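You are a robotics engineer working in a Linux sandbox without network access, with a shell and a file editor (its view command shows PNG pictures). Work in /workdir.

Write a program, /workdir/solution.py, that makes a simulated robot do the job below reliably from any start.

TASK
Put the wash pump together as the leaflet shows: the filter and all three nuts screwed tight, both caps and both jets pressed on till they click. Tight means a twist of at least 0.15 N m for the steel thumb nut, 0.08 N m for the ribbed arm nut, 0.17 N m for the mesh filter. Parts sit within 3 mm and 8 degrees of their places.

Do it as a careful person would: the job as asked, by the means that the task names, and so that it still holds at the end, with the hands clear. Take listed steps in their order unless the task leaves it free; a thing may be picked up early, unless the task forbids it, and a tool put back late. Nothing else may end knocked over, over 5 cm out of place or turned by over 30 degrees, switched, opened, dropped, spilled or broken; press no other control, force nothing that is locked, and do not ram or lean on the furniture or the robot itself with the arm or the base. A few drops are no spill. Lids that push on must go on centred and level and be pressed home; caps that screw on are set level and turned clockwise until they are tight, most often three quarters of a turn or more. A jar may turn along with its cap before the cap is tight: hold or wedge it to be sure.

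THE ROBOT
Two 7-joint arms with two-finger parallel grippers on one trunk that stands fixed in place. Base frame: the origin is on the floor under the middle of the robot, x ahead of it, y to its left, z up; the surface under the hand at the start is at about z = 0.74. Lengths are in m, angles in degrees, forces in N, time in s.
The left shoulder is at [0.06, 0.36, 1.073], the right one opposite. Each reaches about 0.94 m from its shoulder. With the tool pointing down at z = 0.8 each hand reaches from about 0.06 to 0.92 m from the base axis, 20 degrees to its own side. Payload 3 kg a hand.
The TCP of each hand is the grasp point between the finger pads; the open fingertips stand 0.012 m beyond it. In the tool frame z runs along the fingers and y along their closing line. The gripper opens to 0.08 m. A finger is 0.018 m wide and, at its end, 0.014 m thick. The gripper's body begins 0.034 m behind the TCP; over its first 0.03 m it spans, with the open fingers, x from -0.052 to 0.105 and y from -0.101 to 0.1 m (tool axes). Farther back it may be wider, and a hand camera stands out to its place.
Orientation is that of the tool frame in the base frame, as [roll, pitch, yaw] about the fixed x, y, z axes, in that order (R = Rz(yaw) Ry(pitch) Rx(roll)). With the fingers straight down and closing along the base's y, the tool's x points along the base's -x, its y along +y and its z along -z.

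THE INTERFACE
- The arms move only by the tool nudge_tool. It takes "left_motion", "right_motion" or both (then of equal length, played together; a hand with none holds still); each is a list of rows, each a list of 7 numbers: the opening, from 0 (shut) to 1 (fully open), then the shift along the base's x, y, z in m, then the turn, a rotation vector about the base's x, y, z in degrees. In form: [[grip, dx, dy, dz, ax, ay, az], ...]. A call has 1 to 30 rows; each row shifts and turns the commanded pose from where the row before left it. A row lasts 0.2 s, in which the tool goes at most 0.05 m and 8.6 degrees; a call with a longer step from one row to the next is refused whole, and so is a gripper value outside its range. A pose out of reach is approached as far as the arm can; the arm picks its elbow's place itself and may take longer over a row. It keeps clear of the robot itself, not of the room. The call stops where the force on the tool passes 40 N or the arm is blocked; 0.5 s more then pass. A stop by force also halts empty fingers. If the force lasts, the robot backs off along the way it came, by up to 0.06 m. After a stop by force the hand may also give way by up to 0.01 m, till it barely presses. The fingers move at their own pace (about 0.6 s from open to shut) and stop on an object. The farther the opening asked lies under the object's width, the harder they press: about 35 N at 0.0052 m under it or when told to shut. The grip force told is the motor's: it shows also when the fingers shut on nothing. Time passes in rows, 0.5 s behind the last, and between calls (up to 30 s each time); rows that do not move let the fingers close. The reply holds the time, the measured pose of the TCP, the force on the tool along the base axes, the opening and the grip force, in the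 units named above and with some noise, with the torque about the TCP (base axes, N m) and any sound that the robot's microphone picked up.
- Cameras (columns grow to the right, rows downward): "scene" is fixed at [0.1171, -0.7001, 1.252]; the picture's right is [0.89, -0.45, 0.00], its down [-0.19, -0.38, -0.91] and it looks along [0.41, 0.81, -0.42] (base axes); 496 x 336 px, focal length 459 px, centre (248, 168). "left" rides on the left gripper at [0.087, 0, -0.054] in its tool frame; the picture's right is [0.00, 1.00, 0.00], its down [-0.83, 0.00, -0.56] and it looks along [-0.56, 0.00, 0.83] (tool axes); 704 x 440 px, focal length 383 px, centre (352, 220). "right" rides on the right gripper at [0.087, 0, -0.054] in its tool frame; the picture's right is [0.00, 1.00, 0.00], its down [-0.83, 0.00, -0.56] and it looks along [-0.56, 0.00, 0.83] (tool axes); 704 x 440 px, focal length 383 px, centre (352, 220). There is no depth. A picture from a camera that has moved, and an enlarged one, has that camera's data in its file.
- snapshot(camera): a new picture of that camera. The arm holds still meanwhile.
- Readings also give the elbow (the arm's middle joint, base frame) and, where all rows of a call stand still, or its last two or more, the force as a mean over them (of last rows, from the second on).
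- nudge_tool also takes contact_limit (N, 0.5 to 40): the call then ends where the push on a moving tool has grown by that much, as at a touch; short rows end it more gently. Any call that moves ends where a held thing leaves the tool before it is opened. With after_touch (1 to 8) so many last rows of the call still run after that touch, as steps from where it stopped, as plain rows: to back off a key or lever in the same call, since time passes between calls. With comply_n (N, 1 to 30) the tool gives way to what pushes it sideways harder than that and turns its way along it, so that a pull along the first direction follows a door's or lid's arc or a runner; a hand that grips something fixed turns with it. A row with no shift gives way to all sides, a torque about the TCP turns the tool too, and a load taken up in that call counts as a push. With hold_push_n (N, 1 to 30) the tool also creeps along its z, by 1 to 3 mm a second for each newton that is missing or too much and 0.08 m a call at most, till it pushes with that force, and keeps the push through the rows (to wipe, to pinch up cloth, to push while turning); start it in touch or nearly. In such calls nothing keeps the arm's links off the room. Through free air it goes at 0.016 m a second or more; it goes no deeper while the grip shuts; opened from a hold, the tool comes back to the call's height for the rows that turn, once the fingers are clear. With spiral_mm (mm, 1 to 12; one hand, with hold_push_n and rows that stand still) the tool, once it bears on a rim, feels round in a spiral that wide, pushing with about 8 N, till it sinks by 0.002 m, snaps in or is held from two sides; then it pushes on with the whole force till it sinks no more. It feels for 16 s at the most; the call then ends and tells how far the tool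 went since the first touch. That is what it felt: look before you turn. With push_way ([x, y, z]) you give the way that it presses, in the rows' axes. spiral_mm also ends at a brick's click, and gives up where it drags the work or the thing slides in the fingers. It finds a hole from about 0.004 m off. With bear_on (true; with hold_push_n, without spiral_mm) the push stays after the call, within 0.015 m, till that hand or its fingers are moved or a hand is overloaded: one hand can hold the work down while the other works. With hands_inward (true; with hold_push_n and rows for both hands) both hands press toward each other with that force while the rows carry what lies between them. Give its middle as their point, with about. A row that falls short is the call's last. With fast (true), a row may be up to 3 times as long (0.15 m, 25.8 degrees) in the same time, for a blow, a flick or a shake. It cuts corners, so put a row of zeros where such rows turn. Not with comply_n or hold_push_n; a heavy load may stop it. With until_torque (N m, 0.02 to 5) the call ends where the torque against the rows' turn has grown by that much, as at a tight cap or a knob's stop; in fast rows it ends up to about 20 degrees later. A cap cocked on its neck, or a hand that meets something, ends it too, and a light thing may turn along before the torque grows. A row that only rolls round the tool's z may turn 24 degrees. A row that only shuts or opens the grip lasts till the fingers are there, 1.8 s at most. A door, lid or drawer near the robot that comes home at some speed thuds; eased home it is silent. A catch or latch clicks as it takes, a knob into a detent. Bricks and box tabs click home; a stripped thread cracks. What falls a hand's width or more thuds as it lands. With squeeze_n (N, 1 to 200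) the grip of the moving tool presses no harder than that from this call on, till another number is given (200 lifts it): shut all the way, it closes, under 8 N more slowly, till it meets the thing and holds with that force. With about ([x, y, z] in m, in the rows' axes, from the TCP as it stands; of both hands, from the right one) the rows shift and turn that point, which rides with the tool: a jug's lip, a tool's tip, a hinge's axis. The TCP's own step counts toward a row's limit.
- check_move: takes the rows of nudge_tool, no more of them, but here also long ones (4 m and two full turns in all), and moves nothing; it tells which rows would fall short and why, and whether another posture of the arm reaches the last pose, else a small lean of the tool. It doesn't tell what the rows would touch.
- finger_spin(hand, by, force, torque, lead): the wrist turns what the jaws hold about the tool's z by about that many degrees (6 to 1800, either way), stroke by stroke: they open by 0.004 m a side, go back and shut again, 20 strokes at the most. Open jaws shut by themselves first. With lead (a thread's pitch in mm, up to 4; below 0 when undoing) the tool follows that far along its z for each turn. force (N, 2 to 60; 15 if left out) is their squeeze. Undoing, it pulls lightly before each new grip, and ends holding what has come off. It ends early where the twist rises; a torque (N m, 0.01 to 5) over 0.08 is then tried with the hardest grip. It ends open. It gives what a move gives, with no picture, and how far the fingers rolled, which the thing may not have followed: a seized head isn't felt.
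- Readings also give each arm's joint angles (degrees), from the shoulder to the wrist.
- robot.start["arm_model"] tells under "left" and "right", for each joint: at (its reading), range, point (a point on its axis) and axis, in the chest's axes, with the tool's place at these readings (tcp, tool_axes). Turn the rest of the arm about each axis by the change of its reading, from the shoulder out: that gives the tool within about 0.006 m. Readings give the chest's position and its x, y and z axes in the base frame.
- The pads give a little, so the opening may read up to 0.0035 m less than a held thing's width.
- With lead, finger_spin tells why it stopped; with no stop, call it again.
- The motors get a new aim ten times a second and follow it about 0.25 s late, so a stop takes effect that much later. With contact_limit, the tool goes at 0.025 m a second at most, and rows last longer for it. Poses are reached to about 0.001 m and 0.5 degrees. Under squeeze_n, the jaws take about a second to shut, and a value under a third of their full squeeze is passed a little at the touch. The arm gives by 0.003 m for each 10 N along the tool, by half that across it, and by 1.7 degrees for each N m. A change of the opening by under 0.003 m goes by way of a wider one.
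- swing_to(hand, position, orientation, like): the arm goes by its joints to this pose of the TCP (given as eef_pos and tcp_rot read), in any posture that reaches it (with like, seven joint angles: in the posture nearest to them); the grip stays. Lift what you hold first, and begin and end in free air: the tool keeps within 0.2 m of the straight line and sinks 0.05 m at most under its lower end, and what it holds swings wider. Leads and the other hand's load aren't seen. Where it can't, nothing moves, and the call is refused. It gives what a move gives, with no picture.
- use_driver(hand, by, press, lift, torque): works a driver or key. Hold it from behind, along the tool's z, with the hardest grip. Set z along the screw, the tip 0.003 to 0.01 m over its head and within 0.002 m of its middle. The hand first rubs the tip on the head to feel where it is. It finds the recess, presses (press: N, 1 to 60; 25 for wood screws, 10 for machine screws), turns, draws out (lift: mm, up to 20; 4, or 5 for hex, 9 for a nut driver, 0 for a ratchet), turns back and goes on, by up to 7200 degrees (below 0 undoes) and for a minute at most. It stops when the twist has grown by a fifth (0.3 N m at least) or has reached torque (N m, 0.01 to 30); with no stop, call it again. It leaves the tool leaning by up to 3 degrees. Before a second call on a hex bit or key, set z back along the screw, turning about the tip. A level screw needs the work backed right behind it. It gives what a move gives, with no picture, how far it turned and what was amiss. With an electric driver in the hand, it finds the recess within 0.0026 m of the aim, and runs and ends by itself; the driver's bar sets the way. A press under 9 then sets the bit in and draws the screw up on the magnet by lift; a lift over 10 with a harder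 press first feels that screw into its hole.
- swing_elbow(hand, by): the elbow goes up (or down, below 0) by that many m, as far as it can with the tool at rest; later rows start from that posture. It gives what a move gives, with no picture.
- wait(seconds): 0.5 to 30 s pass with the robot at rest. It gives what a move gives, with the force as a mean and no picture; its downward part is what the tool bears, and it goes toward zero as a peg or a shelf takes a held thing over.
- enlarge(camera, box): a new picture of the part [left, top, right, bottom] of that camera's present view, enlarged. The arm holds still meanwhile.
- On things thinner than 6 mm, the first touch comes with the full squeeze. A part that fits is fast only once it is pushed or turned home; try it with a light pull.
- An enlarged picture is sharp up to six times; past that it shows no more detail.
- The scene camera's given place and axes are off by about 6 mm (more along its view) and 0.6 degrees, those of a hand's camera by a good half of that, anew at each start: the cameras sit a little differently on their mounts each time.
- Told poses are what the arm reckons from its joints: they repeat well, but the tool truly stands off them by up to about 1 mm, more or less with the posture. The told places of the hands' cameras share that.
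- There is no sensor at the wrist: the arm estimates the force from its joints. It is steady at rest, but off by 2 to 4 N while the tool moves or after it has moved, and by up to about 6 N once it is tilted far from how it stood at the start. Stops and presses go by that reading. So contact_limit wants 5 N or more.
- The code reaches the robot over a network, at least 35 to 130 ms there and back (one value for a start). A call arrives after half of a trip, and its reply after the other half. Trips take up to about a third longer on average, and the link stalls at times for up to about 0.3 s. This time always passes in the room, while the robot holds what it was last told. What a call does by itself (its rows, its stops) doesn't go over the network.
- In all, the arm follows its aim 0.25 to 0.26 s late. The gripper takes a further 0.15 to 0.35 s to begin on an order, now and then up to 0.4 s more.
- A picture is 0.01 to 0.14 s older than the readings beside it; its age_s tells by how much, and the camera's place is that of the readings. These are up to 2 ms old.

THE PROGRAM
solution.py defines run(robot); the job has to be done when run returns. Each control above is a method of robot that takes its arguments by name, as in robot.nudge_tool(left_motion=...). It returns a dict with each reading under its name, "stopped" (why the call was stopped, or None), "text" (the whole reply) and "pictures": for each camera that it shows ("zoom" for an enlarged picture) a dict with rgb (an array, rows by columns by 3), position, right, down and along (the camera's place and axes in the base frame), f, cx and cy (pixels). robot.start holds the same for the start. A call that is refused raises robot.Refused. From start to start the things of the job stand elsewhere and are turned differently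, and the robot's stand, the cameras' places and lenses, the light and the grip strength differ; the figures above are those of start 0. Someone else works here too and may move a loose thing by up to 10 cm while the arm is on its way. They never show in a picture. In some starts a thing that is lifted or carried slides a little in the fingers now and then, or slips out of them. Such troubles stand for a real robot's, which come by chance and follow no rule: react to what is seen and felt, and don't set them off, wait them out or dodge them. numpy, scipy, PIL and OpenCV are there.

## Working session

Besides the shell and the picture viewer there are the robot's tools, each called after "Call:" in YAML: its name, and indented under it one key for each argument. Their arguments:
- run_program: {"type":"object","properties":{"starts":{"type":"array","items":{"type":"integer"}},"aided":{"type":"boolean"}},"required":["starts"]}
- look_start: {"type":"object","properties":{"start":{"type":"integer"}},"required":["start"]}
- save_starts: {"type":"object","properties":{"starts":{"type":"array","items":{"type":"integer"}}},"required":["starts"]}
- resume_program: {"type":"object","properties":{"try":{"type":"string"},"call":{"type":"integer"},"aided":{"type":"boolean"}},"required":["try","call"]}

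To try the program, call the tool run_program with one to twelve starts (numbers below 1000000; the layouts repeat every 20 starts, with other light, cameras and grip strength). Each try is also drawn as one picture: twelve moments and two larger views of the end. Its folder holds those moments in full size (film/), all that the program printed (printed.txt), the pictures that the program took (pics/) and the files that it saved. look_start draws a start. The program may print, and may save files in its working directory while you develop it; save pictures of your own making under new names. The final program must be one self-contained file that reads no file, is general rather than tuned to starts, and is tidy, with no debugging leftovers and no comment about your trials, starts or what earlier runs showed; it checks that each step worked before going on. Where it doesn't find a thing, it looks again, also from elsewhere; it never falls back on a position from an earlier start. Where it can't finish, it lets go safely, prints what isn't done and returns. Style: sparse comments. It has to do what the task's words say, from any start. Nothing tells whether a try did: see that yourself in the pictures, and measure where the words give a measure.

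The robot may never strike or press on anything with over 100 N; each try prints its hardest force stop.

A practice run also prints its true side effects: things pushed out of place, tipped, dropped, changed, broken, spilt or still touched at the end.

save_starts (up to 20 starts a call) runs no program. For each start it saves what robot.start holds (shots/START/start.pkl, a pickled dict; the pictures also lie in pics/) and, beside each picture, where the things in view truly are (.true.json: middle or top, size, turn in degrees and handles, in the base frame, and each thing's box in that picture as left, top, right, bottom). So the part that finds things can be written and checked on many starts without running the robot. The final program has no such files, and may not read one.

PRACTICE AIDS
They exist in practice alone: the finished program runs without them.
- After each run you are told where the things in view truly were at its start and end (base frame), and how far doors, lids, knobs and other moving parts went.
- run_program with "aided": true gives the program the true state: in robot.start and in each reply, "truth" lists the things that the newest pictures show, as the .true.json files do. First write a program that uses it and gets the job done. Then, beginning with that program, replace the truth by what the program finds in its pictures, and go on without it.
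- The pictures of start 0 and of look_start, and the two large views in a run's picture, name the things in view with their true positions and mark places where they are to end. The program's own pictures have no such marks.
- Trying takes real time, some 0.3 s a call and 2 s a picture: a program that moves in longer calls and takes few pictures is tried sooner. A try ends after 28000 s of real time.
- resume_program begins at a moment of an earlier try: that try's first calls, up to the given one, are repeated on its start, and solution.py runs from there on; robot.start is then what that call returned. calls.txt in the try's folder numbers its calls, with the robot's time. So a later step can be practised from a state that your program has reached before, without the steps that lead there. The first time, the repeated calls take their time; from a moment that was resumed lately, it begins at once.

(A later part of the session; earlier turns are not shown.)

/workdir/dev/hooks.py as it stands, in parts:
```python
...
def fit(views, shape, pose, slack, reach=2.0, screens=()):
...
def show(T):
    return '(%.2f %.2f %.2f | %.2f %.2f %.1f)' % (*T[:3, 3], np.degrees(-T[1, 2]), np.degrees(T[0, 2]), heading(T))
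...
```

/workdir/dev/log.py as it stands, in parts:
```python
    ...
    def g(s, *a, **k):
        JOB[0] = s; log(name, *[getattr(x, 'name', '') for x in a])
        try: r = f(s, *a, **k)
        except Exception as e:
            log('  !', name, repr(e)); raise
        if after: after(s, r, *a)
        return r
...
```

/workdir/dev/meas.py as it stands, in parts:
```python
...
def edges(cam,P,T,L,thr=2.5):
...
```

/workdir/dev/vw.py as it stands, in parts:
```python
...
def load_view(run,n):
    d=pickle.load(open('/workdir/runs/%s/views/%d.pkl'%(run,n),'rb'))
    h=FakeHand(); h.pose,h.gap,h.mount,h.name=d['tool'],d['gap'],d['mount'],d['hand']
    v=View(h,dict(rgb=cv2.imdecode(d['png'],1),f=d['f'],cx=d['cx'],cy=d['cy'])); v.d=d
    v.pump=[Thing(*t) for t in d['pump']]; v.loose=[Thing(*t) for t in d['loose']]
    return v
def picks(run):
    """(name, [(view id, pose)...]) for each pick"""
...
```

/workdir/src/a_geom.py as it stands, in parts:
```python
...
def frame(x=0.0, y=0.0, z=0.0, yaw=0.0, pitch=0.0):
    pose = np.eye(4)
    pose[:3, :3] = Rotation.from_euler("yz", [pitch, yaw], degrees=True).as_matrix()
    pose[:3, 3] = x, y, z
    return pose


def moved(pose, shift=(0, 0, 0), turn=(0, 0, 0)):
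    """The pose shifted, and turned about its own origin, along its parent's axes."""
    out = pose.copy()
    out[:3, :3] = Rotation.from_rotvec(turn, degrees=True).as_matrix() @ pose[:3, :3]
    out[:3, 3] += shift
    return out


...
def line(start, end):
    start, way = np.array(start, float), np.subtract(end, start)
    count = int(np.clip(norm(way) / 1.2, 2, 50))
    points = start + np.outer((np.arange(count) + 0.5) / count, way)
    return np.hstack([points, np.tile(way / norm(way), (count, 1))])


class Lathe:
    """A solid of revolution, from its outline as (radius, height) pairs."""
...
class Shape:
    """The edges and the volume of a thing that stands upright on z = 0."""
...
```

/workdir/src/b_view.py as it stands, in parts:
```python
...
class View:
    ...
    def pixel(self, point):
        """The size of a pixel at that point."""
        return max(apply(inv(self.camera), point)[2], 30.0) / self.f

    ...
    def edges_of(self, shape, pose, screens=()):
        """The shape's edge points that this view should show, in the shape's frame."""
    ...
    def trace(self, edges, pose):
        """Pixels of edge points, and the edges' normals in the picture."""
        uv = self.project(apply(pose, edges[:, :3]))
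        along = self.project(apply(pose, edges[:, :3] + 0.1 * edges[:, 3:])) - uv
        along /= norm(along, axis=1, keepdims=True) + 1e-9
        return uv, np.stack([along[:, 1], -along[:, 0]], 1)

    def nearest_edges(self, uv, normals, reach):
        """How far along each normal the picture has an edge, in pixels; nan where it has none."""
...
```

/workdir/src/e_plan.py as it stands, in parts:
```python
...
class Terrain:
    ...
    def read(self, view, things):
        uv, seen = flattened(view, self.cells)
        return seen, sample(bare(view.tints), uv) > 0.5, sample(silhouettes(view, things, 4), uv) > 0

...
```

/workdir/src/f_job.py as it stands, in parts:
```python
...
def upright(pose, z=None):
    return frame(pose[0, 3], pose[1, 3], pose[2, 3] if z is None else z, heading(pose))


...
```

View /tmp/a.png

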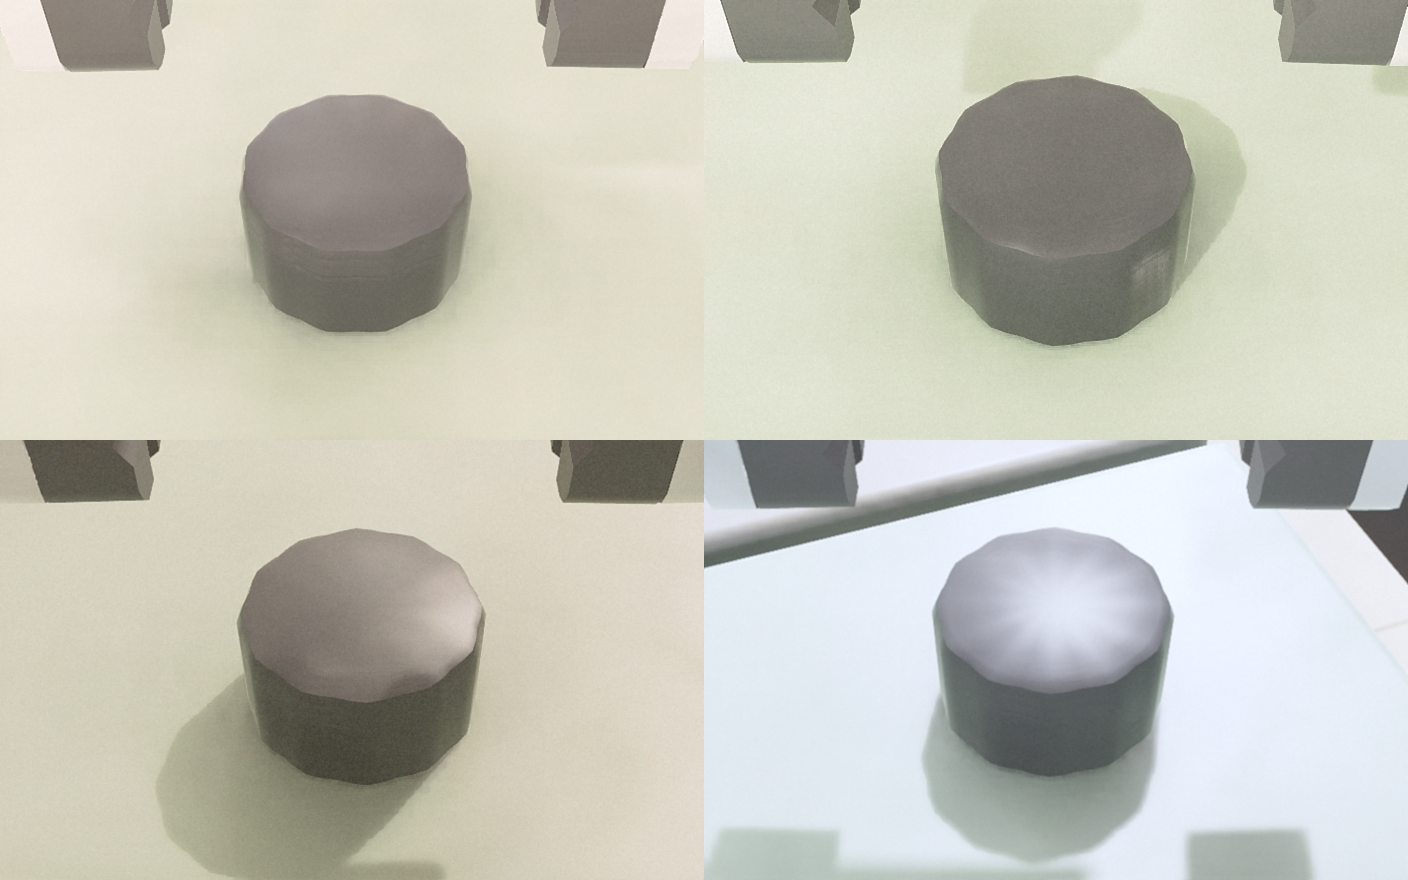

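```bash
cd /workdir && export OPENBLAS_NUM_THREADS=1; python3 - <<'E'
exec(open('/workdir/dev/vw.py').read())
P=[(run,p) for run in ['024_start0','024_start1','024_start3','024_start4'] for p in picks(run) if p[0][0]=='arm nut']
V=[[load_view(run,n) for _,n,_,_ in p] for run,p in P]
Z=[-.8,-.2,.3,.7]
def ribbed(R,a,H,c):
    t=np.radians(np.arange(0,361,7.5)); e=[]
    for z,r0 in ((0,R),(H,R-c)):
        r=r0-a+a*np.cos(12*t); p=np.stack([r*np.cos(t),r*np.sin(t),z+0*t],1)
        e+=[line(u,v) for u,v in zip(p,p[1:])]
    s=Shape([Lathe([(0,0),(R-2*a-.1,0),(R-2*a-.1,H-1),(R-2*a-c-.1,H),(0,H)])],period=30); s.edges=np.vstack(e); s.edges_from=lambda eye:s.edges
    return s
sh=ribbed(15,.3,16,.3)
init=[max((fit([vs[2]],sh,p[2][2]@frame(yaw=y),(3,3,3,.05,.05,5),1.5) for y in np.arange(0,30,6)),key=lambda m:m[1])[0] for (run,p),vs in zip(P,V)]
def res(x):
    sh=ribbed(*x[:4]); out=[]
    for k,vs in enumerate(V):
        pose=moved(init[k],x[4+4*k:7+4*k],(0,0,x[7+4*k])); out.append([(pose[2,3]-740-Z[k])*1])
        for j,v in enumerate(vs[1:]):
            e=sh.edges[keep[k][j]]; uv,n=v.trace(e,pose)
            out.append(((uv-tg[k][j][0])*tg[k][j][1]).sum(1)*v.pixel(pose[:3,3]))
    return np.concatenate(out)
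x=np.r_[15,.3,16,.3,np.zeros(16)]
for it in range(5):
    sh=ribbed(*x[:4]); keep=[];tg=[]
    for k,vs in enumerate(V):
        pose=moved(init[k],x[4+4*k:7+4*k],(0,0,x[7+4*k])); keep.append([]);tg.append([])
        for v in vs[1:]:
            e=v.edges_of(sh,pose); idx=np.array([np.flatnonzero((sh.edges==r).all(1))[0] for r in e]); uv,n=v.trace(e,pose); g=v.nearest_edges(uv,n,(0.8 if it<2 else .4)/v.pixel(pose[:3,3])); ok=np.isfinite(g)
            keep[-1].append(idx[ok]); tg[-1].append((uv[ok]+g[ok,None]*n[ok],n[ok]))
    r=least_squares(res,x,loss='soft_l1',f_scale=.1); x=r.x; print(np.round(x[:4],2),np.std(r.fun),[round(init[k][2,3]+x[6+4*k]-740,2) for k in range(4)])
sh=ribbed(*x[:4])
for k,vs in enumerate(V):
    print([ '%s %.2f'%(show(m[0]),m[1]) for m in (fit([v],sh,init[k],(3,3,3,.05,.05,5),2) for v in vs[1:])], [t['centre'] for t in vs[2].d['truth'] if 'arm nut' in t['name']])
E
```

```text
[14.89  0.25 15.21  0.51] 0.20200975995111756 [np.float64(0.25), np.float64(-0.22), np.float64(-0.03), np.float64(0.94)]
[14.93  0.25 15.12  0.54] 0.15420575876676815 [np.float64(0.44), np.float64(-0.12), np.float64(0.07), np.float64(1.19)]
[14.97  0.25 15.07  0.58] 0.12221004925678153 [np.float64(0.48), np.float64(-0.09), np.float64(0.12), np.float64(1.23)]
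[14.98  0.25 15.05  0.59] 0.12011182461685342 [np.float64(0.5), np.float64(-0.08), np.float64(0.12), np.float64(1.24)]
[14.99  0.25 15.04  0.6 ] 0.1203046400878491 [np.float64(0.5), np.float64(-0.08), np.float64(0.13), np.float64(1.25)]
['(474.19 -169.16 740.40 | 0.00 0.01 15.0) 0.94', '(474.25 -168.82 740.34 | -0.00 -0.00 15.0) 0.92'] [[0.474, -0.169, 0.748]]
['(382.26 35.08 740.28 | 0.01 0.00 30.5) 0.97', '(382.32 35.13 740.01 | -0.01 -0.00 30.4) 0.95'] [[0.383, 0.036, 0.748]]
['(338.25 192.60 740.50 | -0.01 -0.00 17.4) 0.93', '(337.89 192.65 740.38 | -0.01 0.00 17.5) 0.95'] [[0.338, 0.193, 0.748]]
['(273.87 -251.65 740.98 | 0.00 0.00 7.5) 0.92', '(273.85 -251.93 741.03 | -0.01 0.00 7.6) 0.95'] [[0.273, -0.252, 0.748]]
```

```bash
cd /workdir && export OPENBLAS_NUM_THREADS=1; python3 - <<'E'
exec(open('/workdir/dev/vw.py').read())
P=[(run,p) for run in ['024_start0','024_start1','024_start3','024_start4'] for p in picks(run) if p[0][0]=='arm nut']
V=[[load_view(run,n) for _,n,_,_ in p] for run,p in P]
ref=np.array([(474.25,-168.82,740.34),(382.32,35.13,740.01),(337.89,192.65,740.38),(273.85,-251.93,741.03)])
for o in ([(0,0),(14.75,0),(14.75,14.4),(14.15,15),(0,15)],[(0,0),(14.8,0),(14.2,15),(0,15)],[(0,0),(14.75,0),(14.3,15),(0,15)],[(0,0),(14.85,0),(14.85,14),(14.2,15),(0,15)]):
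    sh=Shape([Lathe(o)]); print(o)
    for k,vs in enumerate(V):
        pose=P[k][1][0][2]
        out=[]
        for v in vs:
            m=fit([v],sh,pose,(3,3,.4,.05,.05,0),2); pose=upright(m[0]); out.append('%s %.2f'%(np.round(m[0][:3,3]-ref[k],2),m[1]))
        print('   ',*out)
E
```

```text
[(0, 0), (14.75, 0), (14.75, 14.4), (14.15, 15), (0, 15)]
    [-0.66  0.39 -1.51] 0.82 [-0.35  0.16 -0.51] 0.62 [-0.05  0.04 -0.  ] 0.66
    [-0.43  0.87 -2.36] 0.82 [-0.13  0.79 -0.66] 0.63 [ 0.06  0.23 -0.16] 0.69
    [ 1.28 -1.16 -1.64] 0.80 [ 0.51 -0.6  -0.48] 0.61 [ 0.05 -0.1  -0.04] 0.74
    [ 0.14 -0.8  -1.9 ] 0.80 [-0.13 -0.2  -0.58] 0.64 [-0.05 -0.04 -0.01] 0.71
[(0, 0), (14.8, 0), (14.2, 15), (0, 15)]
    [-0.57  0.21 -1.04] 0.89 [-0.36  0.19 -0.51] 0.73 [-0.16  0.28 -0.16] 0.77
    [-0.42  0.48 -1.55] 0.93 [-0.14  0.77 -0.62] 0.66 [-0.04  0.45 -0.3 ] 0.75
    [ 1.45 -1.1  -1.62] 0.85 [ 0.6  -0.79 -0.7 ] 0.73 [ 0.14 -0.55 -0.34] 0.76
    [ 0.29 -0.32 -0.99] 0.88 [-0.24 -0.29 -0.68] 0.67 [-0.15 -0.41 -0.23] 0.75
[(0, 0), (14.75, 0), (14.3, 15), (0, 15)]
    [-0.65  0.38 -1.45] 0.92 [-0.49  0.39 -0.78] 0.68 [-0.3   0.56 -0.36] 0.67
    [-0.44  0.59 -1.81] 0.91 [-0.23  1.12 -0.99] 0.63 [-0.12  0.57 -0.44] 0.68
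    [ 1.17 -1.07 -1.38] 0.81 [ 0.59 -0.85 -0.8 ] 0.70 [ 0.16 -0.68 -0.46] 0.67
    [ 0.24 -0.42 -1.29] 0.89 [-0.25 -0.54 -0.94] 0.60 [-0.11 -0.55 -0.32] 0.71
[(0, 0), (14.85, 0), (14.85, 14), (14.2, 15), (0, 15)]
    [-0.77  0.59 -1.8 ] 0.83 [-0.5   0.37 -0.74] 0.65 [-0.24  0.34 -0.21] 0.69
    [-0.43  1.05 -2.57] 0.83 [-0.14  1.13 -1.04] 0.62 [-0.01  0.73 -0.47] 0.68
    [ 1.33 -1.27 -1.77] 0.81 [ 0.62 -0.92 -0.83] 0.62 [ 0.18 -0.51 -0.32] 0.77
    [ 0.06 -0.97 -2.13] 0.80 [-0.3  -0.46 -0.89] 0.60 [-0.24 -0.52 -0.35] 0.74
```

```bash
cd /workdir && for s in 1 3; do echo == $s; grep -E "ok   |FAIL|screw|fit#.* housing" runs/024_start$s/log.txt | awk '/housing/{match($0,/TRUE.*/); t=substr($0,RSTART); if(t!=p){print "     ",$1,t}; p=t; next}{print}' | cut -c1-100 | tail -n +2 | head -60; done
```

```text
== 1
 118 t174 ok   seal l over 0.2 call 118 t174 real 232
 140 t196 ok   impeller l over 0.3 call 140 t196 real 270
 169 t233 ok   impeller cap r over 0.2 call 169 t233 real 330
 192 t259 ok   cover l over -0.1 call 192 t259 real 371
 216 t292 screw thumb nut 
 251 t407 ok   thumb nut r over -0.2 call 251 t407 real 617
 275 t433 screw thumb nut 
 310 t549 ok   thumb nut r over 0.0 call 310 t549 real 931
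 333 t574 ok   valve r over -0.3 call 333 t574 real 988
 360 t601 ok   valve cap r over 0.1 call 360 t601 real 1050
      383 TRUE(555 -107 740 yaw -78 tilt 0)
 384 t629 screw filter 
      393 TRUE(560 -110 740 yaw -84 tilt 0)
 394 t652 ok   filter r over 0.5 call 394 t652 real 1157
 415 t672 ok   strainer r over 0.1 call 415 t672 real 1201
 436 t696 ok   thrust ring r over -0.1 call 436 t696 real 1253
 459 t724 ok   spray arm l over 0.1 call 459 t724 real 1307
      484 TRUE(560 -111 740 yaw -84 tilt 0)
 485 t769 screw arm nut 
      503 TRUE(550 -111 740 yaw -103 tilt 0)
 504 t854 ok   arm nut r over -0.4 call 504 t854 real 1656
 693 t1132 FAIL jet l over -0.4 call 693 t1132 real 2204
== 3
  85 t135 ok   seal l over 0.1 call 85 t135 real 180
 109 t173 ok   impeller r over 0.4 call 109 t173 real 234
 155 t240 ok   impeller cap l over 0.2 call 155 t240 real 339
 193 t294 ok   cover l over -0.1 call 193 t294 real 416
      216 TRUE(514 -0 740 yaw -90 tilt 0)
 217 t332 screw thumb nut 
 259 t463 ok   thumb nut r over -0.4 call 259 t463 real 704
 300 t528 screw thumb nut 
 333 t637 ok   thumb nut l over 0.5 call 333 t637 real 1071
 357 t672 ok   valve r over -0.2 call 357 t672 real 1127
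 405 t738 ok   valve cap l over -0.5 call 405 t738 real 1255
      429 TRUE(513 -0 740 yaw -90 tilt 0)
 430 t779 screw filter 
      439 TRUE(519 -2 740 yaw -95 tilt 0)
 440 t803 ok   filter r over 0.6 call 440 t803 real 1388
 461 t825 ok   strainer r over -0.0 call 461 t825 real 1432
 501 t884 ok   thrust ring l over -0.2 call 501 t884 real 1536
 525 t920 ok   spray arm r over 0.0 call 525 t920 real 1594
      567 TRUE(518 -2 740 yaw -95 tilt 0)
 568 t1000 screw arm nut 
      587 TRUE(514 -3 740 yaw -103 tilt 0)
 588 t1084 ok   arm nut l over 0.7 call 588 t1084 real 2001
 636 t1153 ok   jet r over -0.2 call 636 t1153 real 2116
 759 t1338 FAIL jet l over -0.2 call 759 t1338 real 2557
```

```bash
cd /workdir && n=$(grep -n "insert filter" runs/024_start1/log.txt | head -1 | cut -d: -f1); tail -n +$n runs/024_start1/log.txt | grep -v "filter (0\|filter (-0" | cut -c1-200 | sed -n 1,42p; cat dev/e1.py;  n=$(grep -n "insert filter" runs/024_start0/log.txt | head -1 | cut -d: -f1); tail -n +$n runs/024_start0/log.txt | grep -v "filter (0\|filter (-0" | cut -c1-250 | sed -n 10,75p
```

```text
 370 t610 insert filter
 371 t612     r nudge 4  (613.20 50.50 912.80 | 0.01 -0.20 91.5) gap 51.5/14 [1.1, -1.0, 0.0] [0.18, 0.15, 0.02]  
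 372 t614     r nudge 8  (543.20 -164.80 915.50 | 0.30 -0.11 142.0) gap 51.5/15 [0.0, -0.2, 0.2] [0.11, 0.08, 0.02]  
 373 t614     fit#295 v123 housing (555.26 -106.06 739.67 | 0.23 0.15 -78.0) 0.71  TRUE(556 -106 740 yaw -78 tilt 0)
 374 t616     r nudge 3  (544.00 -165.90 829.40 | 0.30 -0.11 142.0) gap 51.5/15 [0.8, -0.8, 0.1] [0.16, 0.11, 0.11]  
 375 t616     fit#296 v124 housing (555.54 -106.47 739.59 | 0.07 0.10 -78.0) 0.75  TRUE(556 -106 740 yaw -78 tilt 0)
 375 t616 check_grasp
 376 t616   grasp (0.63 0.35 -45.33 | 0.30 0.00 -91.5) seen (0.62 0.35 -45.26 | 0.29 -0.12 -91.5)
 377 t617     r nudge 2  (543.30 -166.10 817.70 | 0.30 -0.11 142.0) gap 51.5/14 [-0.3, -0.2, 0.0] [0.09, -0.03, 0.19]  
 378 t620     r nudge 11 {'contact_limit': 6} (543.70 -165.60 797.90 | 0.30 -0.11 142.0) gap 51.5/15 [0.4, -0.5, -0.1] [0.07, 0.13, 0.29] stopped in row 11 (right hand): the force on the tool changed 
 378 t620   depth 13.0
 379 t625     r nudge 19  (542.10 -165.40 795.90 | -0.24 -0.21 22.3) gap 51.5/14 [0.3, -1.1, -7.2] [0.24, 0.1, 0.2]  
 380 t627     r nudge 1  (542.40 -165.20 796.10 | -0.20 -0.30 22.4) gap 58.5/0 [-0.2, -0.7, 0.6] [0.04, 0.02, 0.17]  
 380 t627 inspect filter
 381 t628     r nudge 3  (542.40 -165.60 845.80 | -0.20 -0.30 21.9) gap 58.5/0 [0.6, -1.0, 0.5] [0.06, 0.08, 0.05]  
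 382 t629     r nudge 2  (543.70 -165.20 846.10 | -0.08 0.18 22.4) gap 58.5/0 [0.4, -1.3, -0.3] [0.17, 0.09, 0.09]  
 383 t629     fit#301 v126 housing (554.38 -106.89 740.03 | -0.03 0.44 -77.7) 0.74  TRUE(555 -107 740 yaw -78 tilt 0)
 384 t629     fit#302 v127 filter (542.33 -165.57 751.13 | -0.13 0.12 -68.9) 0.64  TRUE(543 -165 751 yaw 21 tilt 0)
 384 t629     fit#303 v127 filter (542.32 -165.58 751.15 | -0.14 0.12 -68.9) 0.65  TRUE(543 -165 751 yaw 21 tilt 0)
 384 t629     fit#304 v127 filter (542.16 -165.72 753.58 | 0.27 -0.92 -68.9) 0.52  TRUE(543 -165 751 yaw 21 tilt 0)
 384 t629   over 1.12
 384 t629 screw filter 
 385 t632     r nudge 11  (542.80 -166.40 833.80 | -0.30 -0.04 96.8) gap 58.5/0 [0.6, -0.5, 0.2] [0.2, 0.08, 0.24]  
 386 t635     r nudge 1 {'contact_limit': 15} (542.40 -166.60 795.40 | -0.30 -0.04 96.8) gap 58.5/0 [0.2, 0.3, 1.1] [0.11, -0.09, 0.21]  
 387 t638     r nudge 10 {'squeeze_n': 16} (542.60 -166.10 795.70 | 0.01 -0.10 97.0) gap 58.1/0 [0.5, -2.0, -0.6] [0.24, 0.07, 0.07]  
 388 t642     r nudge 10 {'squeeze_n': 16} (542.70 -166.30 796.10 | -0.01 0.10 97.1) gap 57.7/0 [0.3, -0.6, -0.1] [0.06, 0.1, 0.17]  
 389 t645     r nudge 10 {'squeeze_n': 16} (542.70 -166.70 795.90 | -0.00 0.00 97.0) gap 57.3/0 [0.1, -1.3, -0.6] [0.2, 0.13, 0.01]  
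 390 t650     r nudge 10 {'squeeze_n': 16} (542.70 -166.70 795.60 | 0.01 -0.10 97.1) gap 58.5/0 [0.7, -1.7, -0.7] [0.14, 0.25, 0.19]  
 390 t650 inspect filter
 391 t651     r nudge 3  (542.50 -166.20 846.00 | 0.02 -0.20 97.1) gap 58.1/0 [0.7, -1.0, 0.2] [0.27, 0.27, -0.04]  
 392 t652     r nudge 2  (542.70 -165.20 846.00 | 0.06 0.31 97.1) gap 58.1/0 [0.7, -1.3, 0.6] [0.27, 0.21, 0.05]  
 393 t652     fit#305 v128 housing (555.59 -108.50 738.73 | 0.09 0.32 -80.3) 0.37  TRUE(560 -110 740 yaw -84 tilt 0)
 393 t652     fit#306 v128 housing (559.91 -109.37 739.44 | 0.40 -0.04 -84.3) 0.76  TRUE(560 -110 740 yaw -84 tilt 0)
 394 t652     fit#307 v129 filter (541.46 -166.73 749.88 | 0.03 0.01 -75.5) 0.64  TRUE(542 -167 750 yaw -46 tilt 0)
 394 t652     fit#308 v129 filter (541.46 -166.74 749.89 | 0.03 0.01 -75.5) 0.65  TRUE(542 -167 750 yaw -46 tilt 0)
 394 t652     fit#309 v129 filter (541.66 -166.66 752.96 | -0.05 -0.15 -75.5) 0.30  TRUE(542 -167 750 yaw -46 tilt 0)
 394 t652   over 0.45
 394 t652 ok   filter r over 0.5 call 394 t652 real 1157
 394 t652 pick strainer strainer
 395 t655     r nudge 7  (478.40 -322.50 868.40 | -0.14 -0.01 50.0) gap 28.1/0 [1.1, -0.7, 0.4] [0.17, 0.19, 0.18]  
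 396 t655     fit#310 v130 strainer (479.76 -320.40 739.27 | 0.02 -0.01 -0.0) 0.83  TRUE(480 -321 740 yaw 125 tilt 0)
 397 t656     r nudge 3  (480.40 -319.60 808.60 | -0.22 0.05 50.7) gap 28.1/0 [1.0, -1.9, 0.7] [0.17, 0.02, 0.14]  

# experiment: thread pitch and strip torque
if START in (0, 4):
    STEPS[:] = [s for s in STEPS if s.name in ('seal', 'cover', 'filter', 'thrust ring', 'spray arm', 'arm nut')]
    _screw = Job.screw
    def screw(s, step, over):
        h = s.hand; first, last = s.sweep(step); a = min(first - last, 96)
        def tr():
            h.call('snapshot', camera=h.name); return '%s | housing %s arm %s' % (truth(step.name), truth('housing'), truth('spray arm')[-18:] if step.name == 'arm nut' else '')
        def yaw(n): return [t['yaw'] for t in STATE['truth'] if NAMES.get(t['name'], t['name']) == n][0]
        s.travel(frame(*s.site(step, step.home + min(over, 4) + step.hold), first), step.width + step.spare)
        log('EXP start', tr()); turn, back = s.stroke(step, a, 0)
        for k in range(30):
            y = yaw(step.name); h.play(turn + back, squeeze_n=6); log('EXP', k, tr())
            if abs(wrap(yaw(step.name) - y + a)) > 25: break
        for sq in (6, 9, 12, 16, 20, 26, 35):
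            for th in (0.12, 0.2):
                h.grip(0, squeeze_n=sq); t0 = h.readings[h.name + '_ft_torque'][2]
                r = h.play([(REST[0], (0, 0, -8))] * 6, until_torque=th); 
                log('EXP squeeze', sq, 'th', th, 'stop' if r['stopped'] else '-', 'turned %.0f' % (first - h.yaw), 'dT %.2f' % (h.readings[h.name + '_ft_torque'][2] - t0), 'gf', r[h.name + '_grip_force'], re.findall('heard.*', r['text']))
                h.grip(step.width + step.spare); h.move(frame(*h.aim[:3, 3], first)); log('EXP     ', tr())
        return True
    Job.screw = screw
 120 t177     r nudge 11 {'contact_limit': 6} (481.10 -4.00 798.50 | -0.37 -0.35 145.4) gap 51.2/13 [2.1, 1.8, -1.2] [-0.27, 0.23, 0.04] stopped in row 11 (right hand): the force on the tool changed by as much as was asked; the 
 120 t177   depth 12.6
 121 t181     r nudge 19  (480.50 -3.90 796.60 | 0.26 0.18 15.4) gap 51.2/14 [2.9, 1.8, -7.0] [-0.04, 0.25, -0.11]  
 122 t183     r nudge 1  (480.60 -3.80 796.60 | 0.26 0.18 15.5) gap 58.2/0 [2.7, 1.3, -0.3] [-0.16, 0.19, -0.01]  
 122 t183 inspect filter
 123 t184     r nudge 3  (480.00 -4.00 847.10 | 0.17 0.15 15.5) gap 58.2/0 [0.3, 1.8, -1.2] [-0.25, 0.04, -0.12]  
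 124 t185     r nudge 2  (480.60 -3.00 847.00 | 0.26 0.18 15.5) gap 58.2/0 [-0.1, 1.8, -1.5] [-0.18, -0.1, -0.08]  
 125 t185     fit#125 v51 housing (501.61 52.71 740.81 | -0.06 0.12 -86.8) 0.73  TRUE(501 52 740 yaw -87 tilt 0)
 126 t185     fit#126 v52 filter (480.98 -3.74 751.49 | 0.09 0.18 -25.2) 0.72  TRUE(480 -4 751 yaw -82 tilt 0)
 126 t185     fit#127 v52 filter (480.97 -3.73 751.50 | 0.10 0.18 -25.2) 0.73  TRUE(480 -4 751 yaw -82 tilt 0)
 126 t185     fit#128 v52 filter (480.05 -3.99 753.60 | -0.44 1.48 -25.2) 0.44  TRUE(480 -4 751 yaw -82 tilt 0)
 126 t185   over 0.69
 127 t189     r nudge 17  (481.50 -3.30 831.40 | 0.35 0.10 140.2) gap 58.2/0 [0.6, 1.4, -0.8] [-0.19, 0.12, 0.02]  
 128 t191     r nudge 1 {'contact_limit': 15} (481.00 -3.10 797.00 | 0.28 0.03 140.1) gap 58.2/0 [0.6, 1.3, 0.3] [-0.11, 0.01, 0.08]  
 129 t191 EXP start TRUE(480 -4 751 yaw -82 tilt 0) | housing TRUE(501 52 740 yaw -87 tilt 0) arm 
 130 t196     r nudge 10 {'squeeze_n': 6} (480.80 -3.30 797.10 | 0.27 0.17 140.2) gap 57.8/0 [1.6, 1.6, -1.5] [-0.12, 0.22, -0.04]  
 131 t196 EXP 0 TRUE(480 -4 750 yaw -125 tilt 0) | housing TRUE(501 52 740 yaw -87 tilt 0) arm 
 132 t200     r nudge 10 {'squeeze_n': 6} (480.70 -3.20 796.80 | 0.06 0.08 140.3) gap 57.6/0 [2.5, 1.3, -1.2] [-0.12, 0.21, -0.03]  
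 133 t200 EXP 1 TRUE(480 -2 750 yaw -134 tilt 0) | housing TRUE(503 54 740 yaw -89 tilt 0) arm 
 134 t202     r nudge 1 {'squeeze_n': 6} (480.90 -3.10 796.80 | 0.06 0.08 140.3) gap 51.6/7 [2.7, 1.5, -1.5] [-0.02, 0.31, 0.03]  
 135 t203     r nudge 6 {'until_torque': 0.12} (480.60 -3.10 796.90 | 0.06 0.22 139.0) gap 51.7/7 [0.6, -1.1, -0.1] [0.0, 0.25, 0.03] stopped in row 2 (right hand): the torque grew by the amount asked; the commanded pose is  
 135 t203 EXP squeeze 6 th 0.12 stop turned 1 dT 0.00 gf 7.3 []
 136 t204     r nudge 1  (480.50 -3.10 796.90 | 0.06 0.22 139.0) gap 57.7/0 [1.4, -0.1, -1.0] [0.01, 0.16, 0.03]  
 137 t206     r nudge 2  (480.30 -2.80 796.90 | -0.19 -0.23 140.4) gap 57.7/0 [1.5, 0.6, -0.7] [-0.05, 0.18, -0.01]  
 138 t206 EXP      TRUE(480 -2 750 yaw -134 tilt 0) | housing TRUE(502 53 740 yaw -89 tilt 0) arm 
 139 t208     r nudge 1 {'squeeze_n': 6} (480.40 -2.80 796.90 | -0.19 -0.23 140.4) gap 51.6/7 [1.7, 0.9, -0.7] [-0.03, 0.24, -0.04]  
 140 t209     r nudge 6 {'until_torque': 0.2} (480.20 -3.10 797.10 | -0.29 -0.12 130.5) gap 51.5/7 [1.1, -1.0, -1.1] [-0.01, 0.07, -0.08] stopped in row 3 (right hand): the torque grew by the amount asked; the commanded pose is  
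 140 t209 EXP squeeze 6 th 0.2 stop turned 10 dT -0.04 gf 6.9 []
 141 t211     r nudge 1  (480.10 -3.00 797.10 | -0.02 -0.28 130.9) gap 59.4/0 [1.7, 0.0, -2.0] [0.0, 0.18, -0.01]  
 142 t212     r nudge 3  (480.10 -3.00 797.00 | 0.03 -0.28 140.5) gap 58.4/0 [0.7, 2.1, -1.1] [-0.12, 0.16, 0.04]  
 143 t212 EXP      TRUE(479 -3 750 yaw -133 tilt 0) | housing TRUE(502 53 740 yaw -89 tilt 0) arm 
 144 t214     r nudge 1 {'squeeze_n': 9} (480.10 -2.90 797.10 | 0.03 -0.28 140.5) gap 51.6/8 [1.5, 2.2, -1.2] [-0.15, 0.13, 0.05]  
 145 t215     r nudge 6 {'until_torque': 0.12} (479.90 -2.80 797.10 | -0.06 -0.22 137.6) gap 51.7/8 [2.2, 1.6, -0.3] [-0.17, 0.19, -0.26] stopped in row 2 (right hand): the torque grew by the amount asked; the commanded pose is  
 145 t215 EXP squeeze 9 th 0.12 stop turned 3 dT -0.31 gf 8.2 []
 146 t216     r nudge 1  (479.90 -2.80 797.10 | -0.06 -0.22 137.6) gap 57.7/0 [1.6, 2.1, -0.6] [-0.17, 0.01, -0.07]  
 147 t217     r nudge 2  (480.10 -3.00 797.10 | 0.19 0.23 140.5) gap 57.7/0 [1.5, 0.9, -1.4] [-0.07, 0.21, 0.03]  
 148 t217 EXP      TRUE(480 -3 750 yaw -133 tilt 0) | housing TRUE(502 53 740 yaw -89 tilt 0) arm 
 149 t219     r nudge 1 {'squeeze_n': 9} (480.00 -2.90 797.10 | 0.19 0.23 140.5) gap 51.6/9 [1.4, 0.8, -1.4] [-0.02, 0.18, 0.03]  
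 150 t220     r nudge 6 {'until_torque': 0.2} (479.50 -2.70 797.00 | 0.22 0.02 122.1) gap 51.1/8 [2.1, 0.0, -0.5] [-0.03, 0.32, -0.02] stopped in row 3 (right hand): the torque grew by the amount asked; the commanded pose is  
 150 t220 EXP squeeze 9 th 0.2 stop turned 18 dT -0.05 gf 7.7 []
 151 t222     r nudge 1  (479.50 -2.70 797.10 | 0.22 0.02 122.1) gap 58.1/0 [2.1, 0.6, -0.7] [0.02, 0.21, 0.07]  
 152 t223     r nudge 4  (479.40 -2.80 797.00 | 0.13 0.15 140.3) gap 58.1/0 [1.4, 1.8, -0.3] [-0.15, 0.2, 0.03]  
 153 t223 EXP      TRUE(479 -3 750 yaw -134 tilt 0) | housing TRUE(502 53 740 yaw -89 tilt 0) arm 
 154 t225     r nudge 1 {'squeeze_n': 12} (479.40 -2.70 797.00 | 0.13 0.15 140.2) gap 51.5/11 [1.5, 1.8, -0.3] [-0.26, 0.17, -0.02]  
 155 t226     r nudge 6 {'until_torque': 0.12} (479.20 -2.60 797.00 | 0.13 0.15 139.6) gap 51.5/10 [-0.9, 2.5, -1.4] [-0.19, 0.02, 0.0] stopped in row 2 (right hand): the torque grew by the amount asked; the commanded pose is  
 155 t226 EXP squeeze 12 th 0.12 stop turned 1 dT 0.02 gf 10.4 []
 156 t226     r nudge 1  (479.20 -2.70 797.00 | 0.13 0.15 139.6) gap 57.5/0 [-0.4, 1.7, -1.1] [-0.17, -0.03, 0.11]  
 157 t228     r nudge 2  (479.20 -2.60 797.00 | 0.13 0.15 140.1) gap 57.5/0 [-0.4, 2.0, -1.6] [-0.2, -0.06, -0.05]  
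 158 t228 EXP      TRUE(479 -3 750 yaw -134 tilt 0) | housing TRUE(502 53 740 yaw -89 tilt 0) arm 
 159 t229     r nudge 1 {'squeeze_n': 12} (479.20 -2.60 797.00 | 0.13 0.15 140.1) gap 51.5/10 [-0.4, 2.2, -1.7] [-0.16, -0.11, -0.02]  
 160 t230     r nudge 6 {'until_torque': 0.2} (479.10 -2.50 797.00 | 0.16 0.12 127.8) gap 51.0/8 [1.1, -0.4, -1.0] [-0.07, 0.13, -0.08] stopped in row 3 (right hand): the torque grew by the amount asked; the commanded pose is  
 160 t230 EXP squeeze 12 th 0.2 stop turned 12 dT -0.06 gf 7.8 []
 161 t231     r nudge 1  (479.00 -2.30 797.00 | 0.16 0.12 128.1) gap 57.8/0 [0.6, 1.4, -1.7] [-0.11, 0.07, 0.0]  
 162 t232     r nudge 3  (479.10 -2.50 797.10 | 0.13 0.15 140.4) gap 57.8/0 [1.0, 0.7, -2.8] [-0.01, 0.11, 0.05]  
 163 t232 EXP      TRUE(479 -3 750 yaw -132 tilt 0) | housing TRUE(502 53 740 yaw -89 tilt 0) arm 
 164 t234     r nudge 1 {'squeeze_n': 16} (479.00 -2.60 797.10 | 0.13 0.15 140.4) gap 51.5/14 [0.6, 0.5, -2.7] [-0.04, 0.04, 0.05]  
 165 t235     r nudge 6 {'until_torque': 0.12} (478.60 -2.50 797.20 | -0.01 0.14 140.2) gap 51.5/14 [-0.3, -0.7, -0.7] [0.02, 0.13, -0.09] stopped in row 2 (right hand): the torque grew by the amount asked; the commanded pose is  
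 165 t235 EXP squeeze 16 th 0.12 stop turned 0 dT -0.14 gf 13.7 []
 166 t236     r nudge 1  (478.70 -2.50 797.20 | -0.01 0.14 140.2) gap 58.4/0 [0.5, 1.2, -1.7] [-0.09, 0.08, -0.06]  
 167 t237     r nudge 2  (478.60 -2.50 797.20 | -0.01 0.14 140.2) gap 58.4/0 [0.4, 1.3, -1.6] [-0.12, 0.02, -0.01]  
 168 t237 EXP      TRUE(479 -3 750 yaw -134 tilt 0) | housing TRUE(502 53 740 yaw -89 tilt 0) arm 
 169 t239     r nudge 1 {'squeeze_n': 16} (478.60 -2.50 797.20 | -0.01 0.14 140.2) gap 51.3/13 [0.4, 1.1, -1.6] [-0.08, 0.05, -0.01]  
 170 t240     r nudge 6 {'until_torque': 0.2} (478.60 -2.50 797.10 | 0.07 0.07 138.2) gap 51.5/14 [0.1, 0.7, -1.4] [0.06, 0.01, -0.17] stopped in row 2 (right hand): the torque grew by the amount asked; the commanded pose is  
 170 t240 EXP squeeze 16 th 0.2 stop turned 2 dT -0.16 gf 13.5 []
 171 t241     r nudge 1  (478.70 -2.50 797.10 | 0.07 0.07 138.1) gap 58.2/0 [0.7, 0.1, -1.4] [-0.02, 0.08, -0.05]  
 172 t242     r nudge 2  (478.60 -2.50 797.10 | 0.06 0.08 140.3) gap 58.2/0 [0.9, 0.4, -1.8] [0.0, 0.2, 0.02]  
```

```bash
cd /workdir && for s in 0 4; do echo == $s; grep "EXP" runs/024_start$s/log.txt | cut -d' ' -f3- | sed 's/TRUE//g; s/tilt 0//g; s/housing/H/' | awk '/squeeze/{printf "%s  ->", $0; next}{print}' | cut -c1-170 | awk 'NR<=3 || /squeeze/ || /EXP (1[89]|2[0-9]) /'; done
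```

```text
== 0
t191 EXP start (480 -4 751 yaw -82 ) | H (501 52 740 yaw -87 ) arm 
t196 EXP 0 (480 -4 750 yaw -125 ) | H (501 52 740 yaw -87 ) arm 
t200 EXP 1 (480 -2 750 yaw -134 ) | H (503 54 740 yaw -89 ) arm 
t203 EXP squeeze 6 th 0.12 stop turned 1 dT 0.00 gf 7.3 []  ->t206 EXP      (480 -2 750 yaw -134 ) | H (502 53 740 yaw -89 ) arm 
t209 EXP squeeze 6 th 0.2 stop turned 10 dT -0.04 gf 6.9 []  ->t212 EXP      (479 -3 750 yaw -133 ) | H (502 53 740 yaw -89 ) arm 
t215 EXP squeeze 9 th 0.12 stop turned 3 dT -0.31 gf 8.2 []  ->t217 EXP      (480 -3 750 yaw -133 ) | H (502 53 740 yaw -89 ) arm 
t220 EXP squeeze 9 th 0.2 stop turned 18 dT -0.05 gf 7.7 []  ->t223 EXP      (479 -3 750 yaw -134 ) | H (502 53 740 yaw -89 ) arm 
t226 EXP squeeze 12 th 0.12 stop turned 1 dT 0.02 gf 10.4 []  ->t228 EXP      (479 -3 750 yaw -134 ) | H (502 53 740 yaw -89 ) arm 
t230 EXP squeeze 12 th 0.2 stop turned 12 dT -0.06 gf 7.8 []  ->t232 EXP      (479 -3 750 yaw -132 ) | H (502 53 740 yaw -89 ) arm 
t235 EXP squeeze 16 th 0.12 stop turned 0 dT -0.14 gf 13.7 []  ->t237 EXP      (479 -3 750 yaw -134 ) | H (502 53 740 yaw -89 ) arm 
t240 EXP squeeze 16 th 0.2 stop turned 2 dT -0.16 gf 13.5 []  ->t242 EXP      (479 -3 750 yaw -135 ) | H (502 53 740 yaw -89 ) arm 
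t245 EXP squeeze 20 th 0.12 stop turned 0 dT -0.21 gf 19.1 []  ->t247 EXP      (479 -3 750 yaw -132 ) | H (502 53 740 yaw -89 ) arm 
t250 EXP squeeze 20 th 0.2 stop turned 1 dT -0.12 gf 21.0 []  ->t252 EXP      (479 -3 750 yaw -128 ) | H (502 53 740 yaw -89 ) arm 
t255 EXP squeeze 26 th 0.12 stop turned 1 dT -0.19 gf 19.1 []  ->t257 EXP      (479 -3 750 yaw -130 ) | H (502 53 740 yaw -89 ) arm 
t260 EXP squeeze 26 th 0.2 stop turned 0 dT -0.22 gf 22.3 []  ->t262 EXP      (479 -3 750 yaw -129 ) | H (502 53 740 yaw -89 ) arm 
t264 EXP squeeze 35 th 0.12 stop turned 1 dT -0.14 gf 35.0 []  ->t267 EXP      (479 -3 750 yaw -131 ) | H (502 53 740 yaw -89 ) arm 
t269 EXP squeeze 35 th 0.2 stop turned 2 dT -0.08 gf 34.8 []  ->t272 EXP      (479 -3 750 yaw -128 ) | H (502 53 740 yaw -89 ) arm 
t555 EXP 18 (502 87 837 yaw -108 ) | H (502 53 740 yaw -89 ) arm 20 yaw -86 )
t559 EXP 19 (502 88 837 yaw 172 ) | H (502 53 740 yaw -89 ) arm 20 yaw -86 )
t564 EXP 20 (502 88 837 yaw 92 ) | H (502 53 740 yaw -89 ) arm 20 yaw -86 )
t569 EXP 21 (502 88 836 yaw 12 ) | H (502 53 740 yaw -89 ) arm 20 yaw -85 )
t573 EXP 22 (502 88 836 yaw -27 ) | H (502 53 740 yaw -89 ) arm 20 yaw -85 )
t577 EXP squeeze 6 th 0.12 stop turned 37 dT 0.02 gf 4.6 []  ->t580 EXP      (502 88 836 yaw -25 ) | H (502 53 740 yaw -89 ) arm 20 yaw -83 )
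t584 EXP squeeze 6 th 0.2 - turned 48 dT 0.00 gf 7.4 []  ->t589 EXP      (502 88 836 yaw -27 ) | H (502 53 740 yaw -89 ) arm 20 yaw -84 )
t592 EXP squeeze 9 th 0.12 stop turned 4 dT -0.03 gf 10.1 []  ->t594 EXP      (502 88 836 yaw -23 ) | H (502 53 740 yaw -89 ) arm 20 yaw -82 )
t598 EXP squeeze 9 th 0.2 - turned 48 dT 0.12 gf 10.2 []  ->t601 EXP      (502 88 836 yaw -27 ) | H (502 53 740 yaw -89 ) arm 20 yaw -84 )
t604 EXP squeeze 12 th 0.12 stop turned 3 dT 0.02 gf 10.9 []  ->t606 EXP      (502 88 836 yaw -24 ) | H (502 53 740 yaw -89 ) arm 20 yaw -82 )
t610 EXP squeeze 12 th 0.2 - turned 48 dT -0.03 gf 10.8 []  ->t613 EXP      (502 88 836 yaw -27 ) | H (502 53 740 yaw -89 ) arm 20 yaw -84 )
t616 EXP squeeze 16 th 0.12 stop turned 4 dT 0.04 gf 14.2 []  ->t618 EXP      (502 88 836 yaw -23 ) | H (502 53 740 yaw -89 ) arm 20 yaw -82 )
t622 EXP squeeze 16 th 0.2 stop turned 31 dT -0.01 gf 14.7 []  ->t626 EXP      (502 88 836 yaw -23 ) | H (502 53 740 yaw -89 ) arm 20 yaw -82 )
t629 EXP squeeze 20 th 0.12 stop turned 6 dT 0.05 gf 18.2 []  ->t632 EXP      (502 88 836 yaw -20 ) | H (502 53 740 yaw -89 ) arm 20 yaw -82 )
t634 EXP squeeze 20 th 0.2 stop turned 15 dT 0.09 gf 18.7 []  ->t637 EXP      (502 88 836 yaw -23 ) | H (502 53 740 yaw -89 ) arm 20 yaw -82 )
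t640 EXP squeeze 26 th 0.12 stop turned 6 dT -0.03 gf 19.4 []  ->t643 EXP      (502 88 836 yaw -22 ) | H (502 53 740 yaw -89 ) arm 20 yaw -82 )
t646 EXP squeeze 26 th 0.2 stop turned 11 dT 0.02 gf 19.5 []  ->t648 EXP      (502 88 836 yaw -19 ) | H (502 53 740 yaw -89 ) arm 20 yaw -82 )
t651 EXP squeeze 35 th 0.12 stop turned 10 dT 0.05 gf 35.3 []  ->t654 EXP      (502 88 836 yaw -24 ) | H (502 53 740 yaw -89 ) arm 20 yaw -82 )
t656 EXP squeeze 35 th 0.2 stop turned 5 dT 0.00 gf 34.9 []  ->t658 EXP      (502 88 836 yaw -21 ) | H (502 53 740 yaw -89 ) arm 20 yaw -82 )
== 4
t231 EXP start (419 34 751 yaw 120 ) | H (478 18 740 yaw -172 ) arm 
t236 EXP 0 (420 33 750 yaw 53 ) | H (478 15 740 yaw -174 ) arm 
t239 EXP squeeze 6 th 0.12 stop turned 0 dT 0.03 gf 6.3 []  ->t241 EXP      (420 33 750 yaw 53 ) | H (478 15 740 yaw -174 ) arm 
t244 EXP squeeze 6 th 0.2 stop turned 0 dT -0.12 gf 8.1 []  ->t248 EXP      (420 33 750 yaw 53 ) | H (477 15 740 yaw -174 ) arm 
t250 EXP squeeze 9 th 0.12 stop turned 1 dT 0.04 gf 6.2 []  ->t253 EXP      (420 33 750 yaw 52 ) | H (477 15 740 yaw -174 ) arm 
t255 EXP squeeze 9 th 0.2 stop turned 1 dT -0.03 gf 9.7 []  ->t258 EXP      (420 33 750 yaw 53 ) | H (477 15 740 yaw -174 ) arm 
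t260 EXP squeeze 12 th 0.12 stop turned 0 dT -0.11 gf 11.2 []  ->t262 EXP      (420 33 750 yaw 52 ) | H (477 15 740 yaw -174 ) arm 
t264 EXP squeeze 12 th 0.2 stop turned 1 dT -0.08 gf 11.3 []  ->t268 EXP      (420 33 750 yaw 52 ) | H (477 15 740 yaw -174 ) arm 
t270 EXP squeeze 16 th 0.12 stop turned 0 dT -0.31 gf 14.1 []  ->t272 EXP      (420 33 750 yaw 52 ) | H (477 14 740 yaw -175 ) arm 
t275 EXP squeeze 16 th 0.2 stop turned 0 dT -0.11 gf 14.3 []  ->t277 EXP      (420 33 750 yaw 52 ) | H (477 14 740 yaw -175 ) arm 
t279 EXP squeeze 20 th 0.12 stop turned 0 dT -0.06 gf 18.8 []  ->t282 EXP      (420 34 750 yaw 52 ) | H (477 14 740 yaw -175 ) arm 
t285 EXP squeeze 20 th 0.2 stop turned 0 dT -0.19 gf 18.8 []  ->t287 EXP      (420 34 750 yaw 52 ) | H (477 14 740 yaw -175 ) arm 
t289 EXP squeeze 26 th 0.12 stop turned 0 dT -0.22 gf 21.4 []  ->t292 EXP      (420 34 750 yaw 51 ) | H (476 13 740 yaw -177 ) arm 
t294 EXP squeeze 26 th 0.2 stop turned 0 dT -0.11 gf 22.6 []  ->t297 EXP      (420 34 750 yaw 51 ) | H (476 13 740 yaw -178 ) arm 
t299 EXP squeeze 35 th 0.12 stop turned 2 dT -0.15 gf 37.5 []  ->t301 EXP      (421 34 750 yaw 50 ) | H (476 10 740 yaw -180 ) arm 
t304 EXP squeeze 35 th 0.2 stop turned 1 dT 0.03 gf 37.4 []  ->t306 EXP      (422 34 750 yaw 49 ) | H (476 10 740 yaw 180 ) arm 
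t556 EXP squeeze 6 th 0.12 - turned 61 dT 0.08 gf 7.7 []  ->t560 EXP      (512 9 839 yaw -1 ) | H (476 10 740 yaw 180 ) arm  820 yaw 5 )
t564 EXP squeeze 6 th 0.2 - turned 48 dT 0.00 gf 8.1 []  ->t568 EXP      (511 9 839 yaw -49 ) | H (476 10 740 yaw 180 ) arm  820 yaw 5 )
t571 EXP squeeze 9 th 0.12 - turned 48 dT -0.03 gf 9.5 []  ->t574 EXP      (511 10 839 yaw -97 ) | H (476 10 740 yaw 180 ) arm  820 yaw 5 )
t578 EXP squeeze 9 th 0.2 - turned 48 dT 0.01 gf 9.3 []  ->t580 EXP      (511 10 838 yaw -145 ) | H (476 10 740 yaw 180 ) arm  820 yaw 5 )
t584 EXP squeeze 12 th 0.12 - turned 48 dT 0.07 gf 10.6 []  ->t587 EXP      (511 10 838 yaw 167 ) | H (476 10 740 yaw 180 ) arm  820 yaw 6 )
t590 EXP squeeze 12 th 0.2 - turned 48 dT -0.01 gf 9.8 []  ->t593 EXP      (511 9 838 yaw 120 ) | H (476 10 740 yaw 180 ) arm  820 yaw 6 )
t596 EXP squeeze 16 th 0.12 - turned 48 dT 0.02 gf 14.0 []  ->t600 EXP      (511 10 838 yaw 72 ) | H (476 10 740 yaw 180 ) arm  820 yaw 6 )
t603 EXP squeeze 16 th 0.2 - turned 48 dT -0.12 gf 14.8 []  ->t607 EXP      (511 10 837 yaw 24 ) | H (476 10 740 yaw 180 ) arm  820 yaw 5 )
t610 EXP squeeze 20 th 0.12 - turned 48 dT -0.09 gf 18.3 []  ->t613 EXP      (511 10 837 yaw -24 ) | H (476 10 740 yaw 180 ) arm  820 yaw 5 )
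t616 EXP squeeze 20 th 0.2 - turned 48 dT -0.15 gf 18.5 []  ->t619 EXP      (511 10 837 yaw -72 ) | H (476 10 740 yaw 180 ) arm  820 yaw 5 )
t623 EXP squeeze 26 th 0.12 - turned 48 dT -0.04 gf 21.8 []  ->t626 EXP      (511 10 837 yaw -120 ) | H (476 10 740 yaw 180 ) arm  820 yaw 5 )
t630 EXP squeeze 26 th 0.2 - turned 48 dT -0.07 gf 21.0 []  ->t634 EXP      (511 9 837 yaw -168 ) | H (476 10 740 yaw 180 ) arm  820 yaw 5 )
t637 EXP squeeze 35 th 0.12 - turned 48 dT 0.16 gf 37.8 []  ->t640 EXP      (511 9 836 yaw 144 ) | H (476 10 740 yaw 180 ) arm  820 yaw 5 )
t643 EXP squeeze 35 th 0.2 stop turned 38 dT -0.01 gf 38.5 []  ->t646 EXP      (511 9 836 yaw 110 ) | H (476 10 740 yaw 180 ) arm  820 yaw 7 )
```

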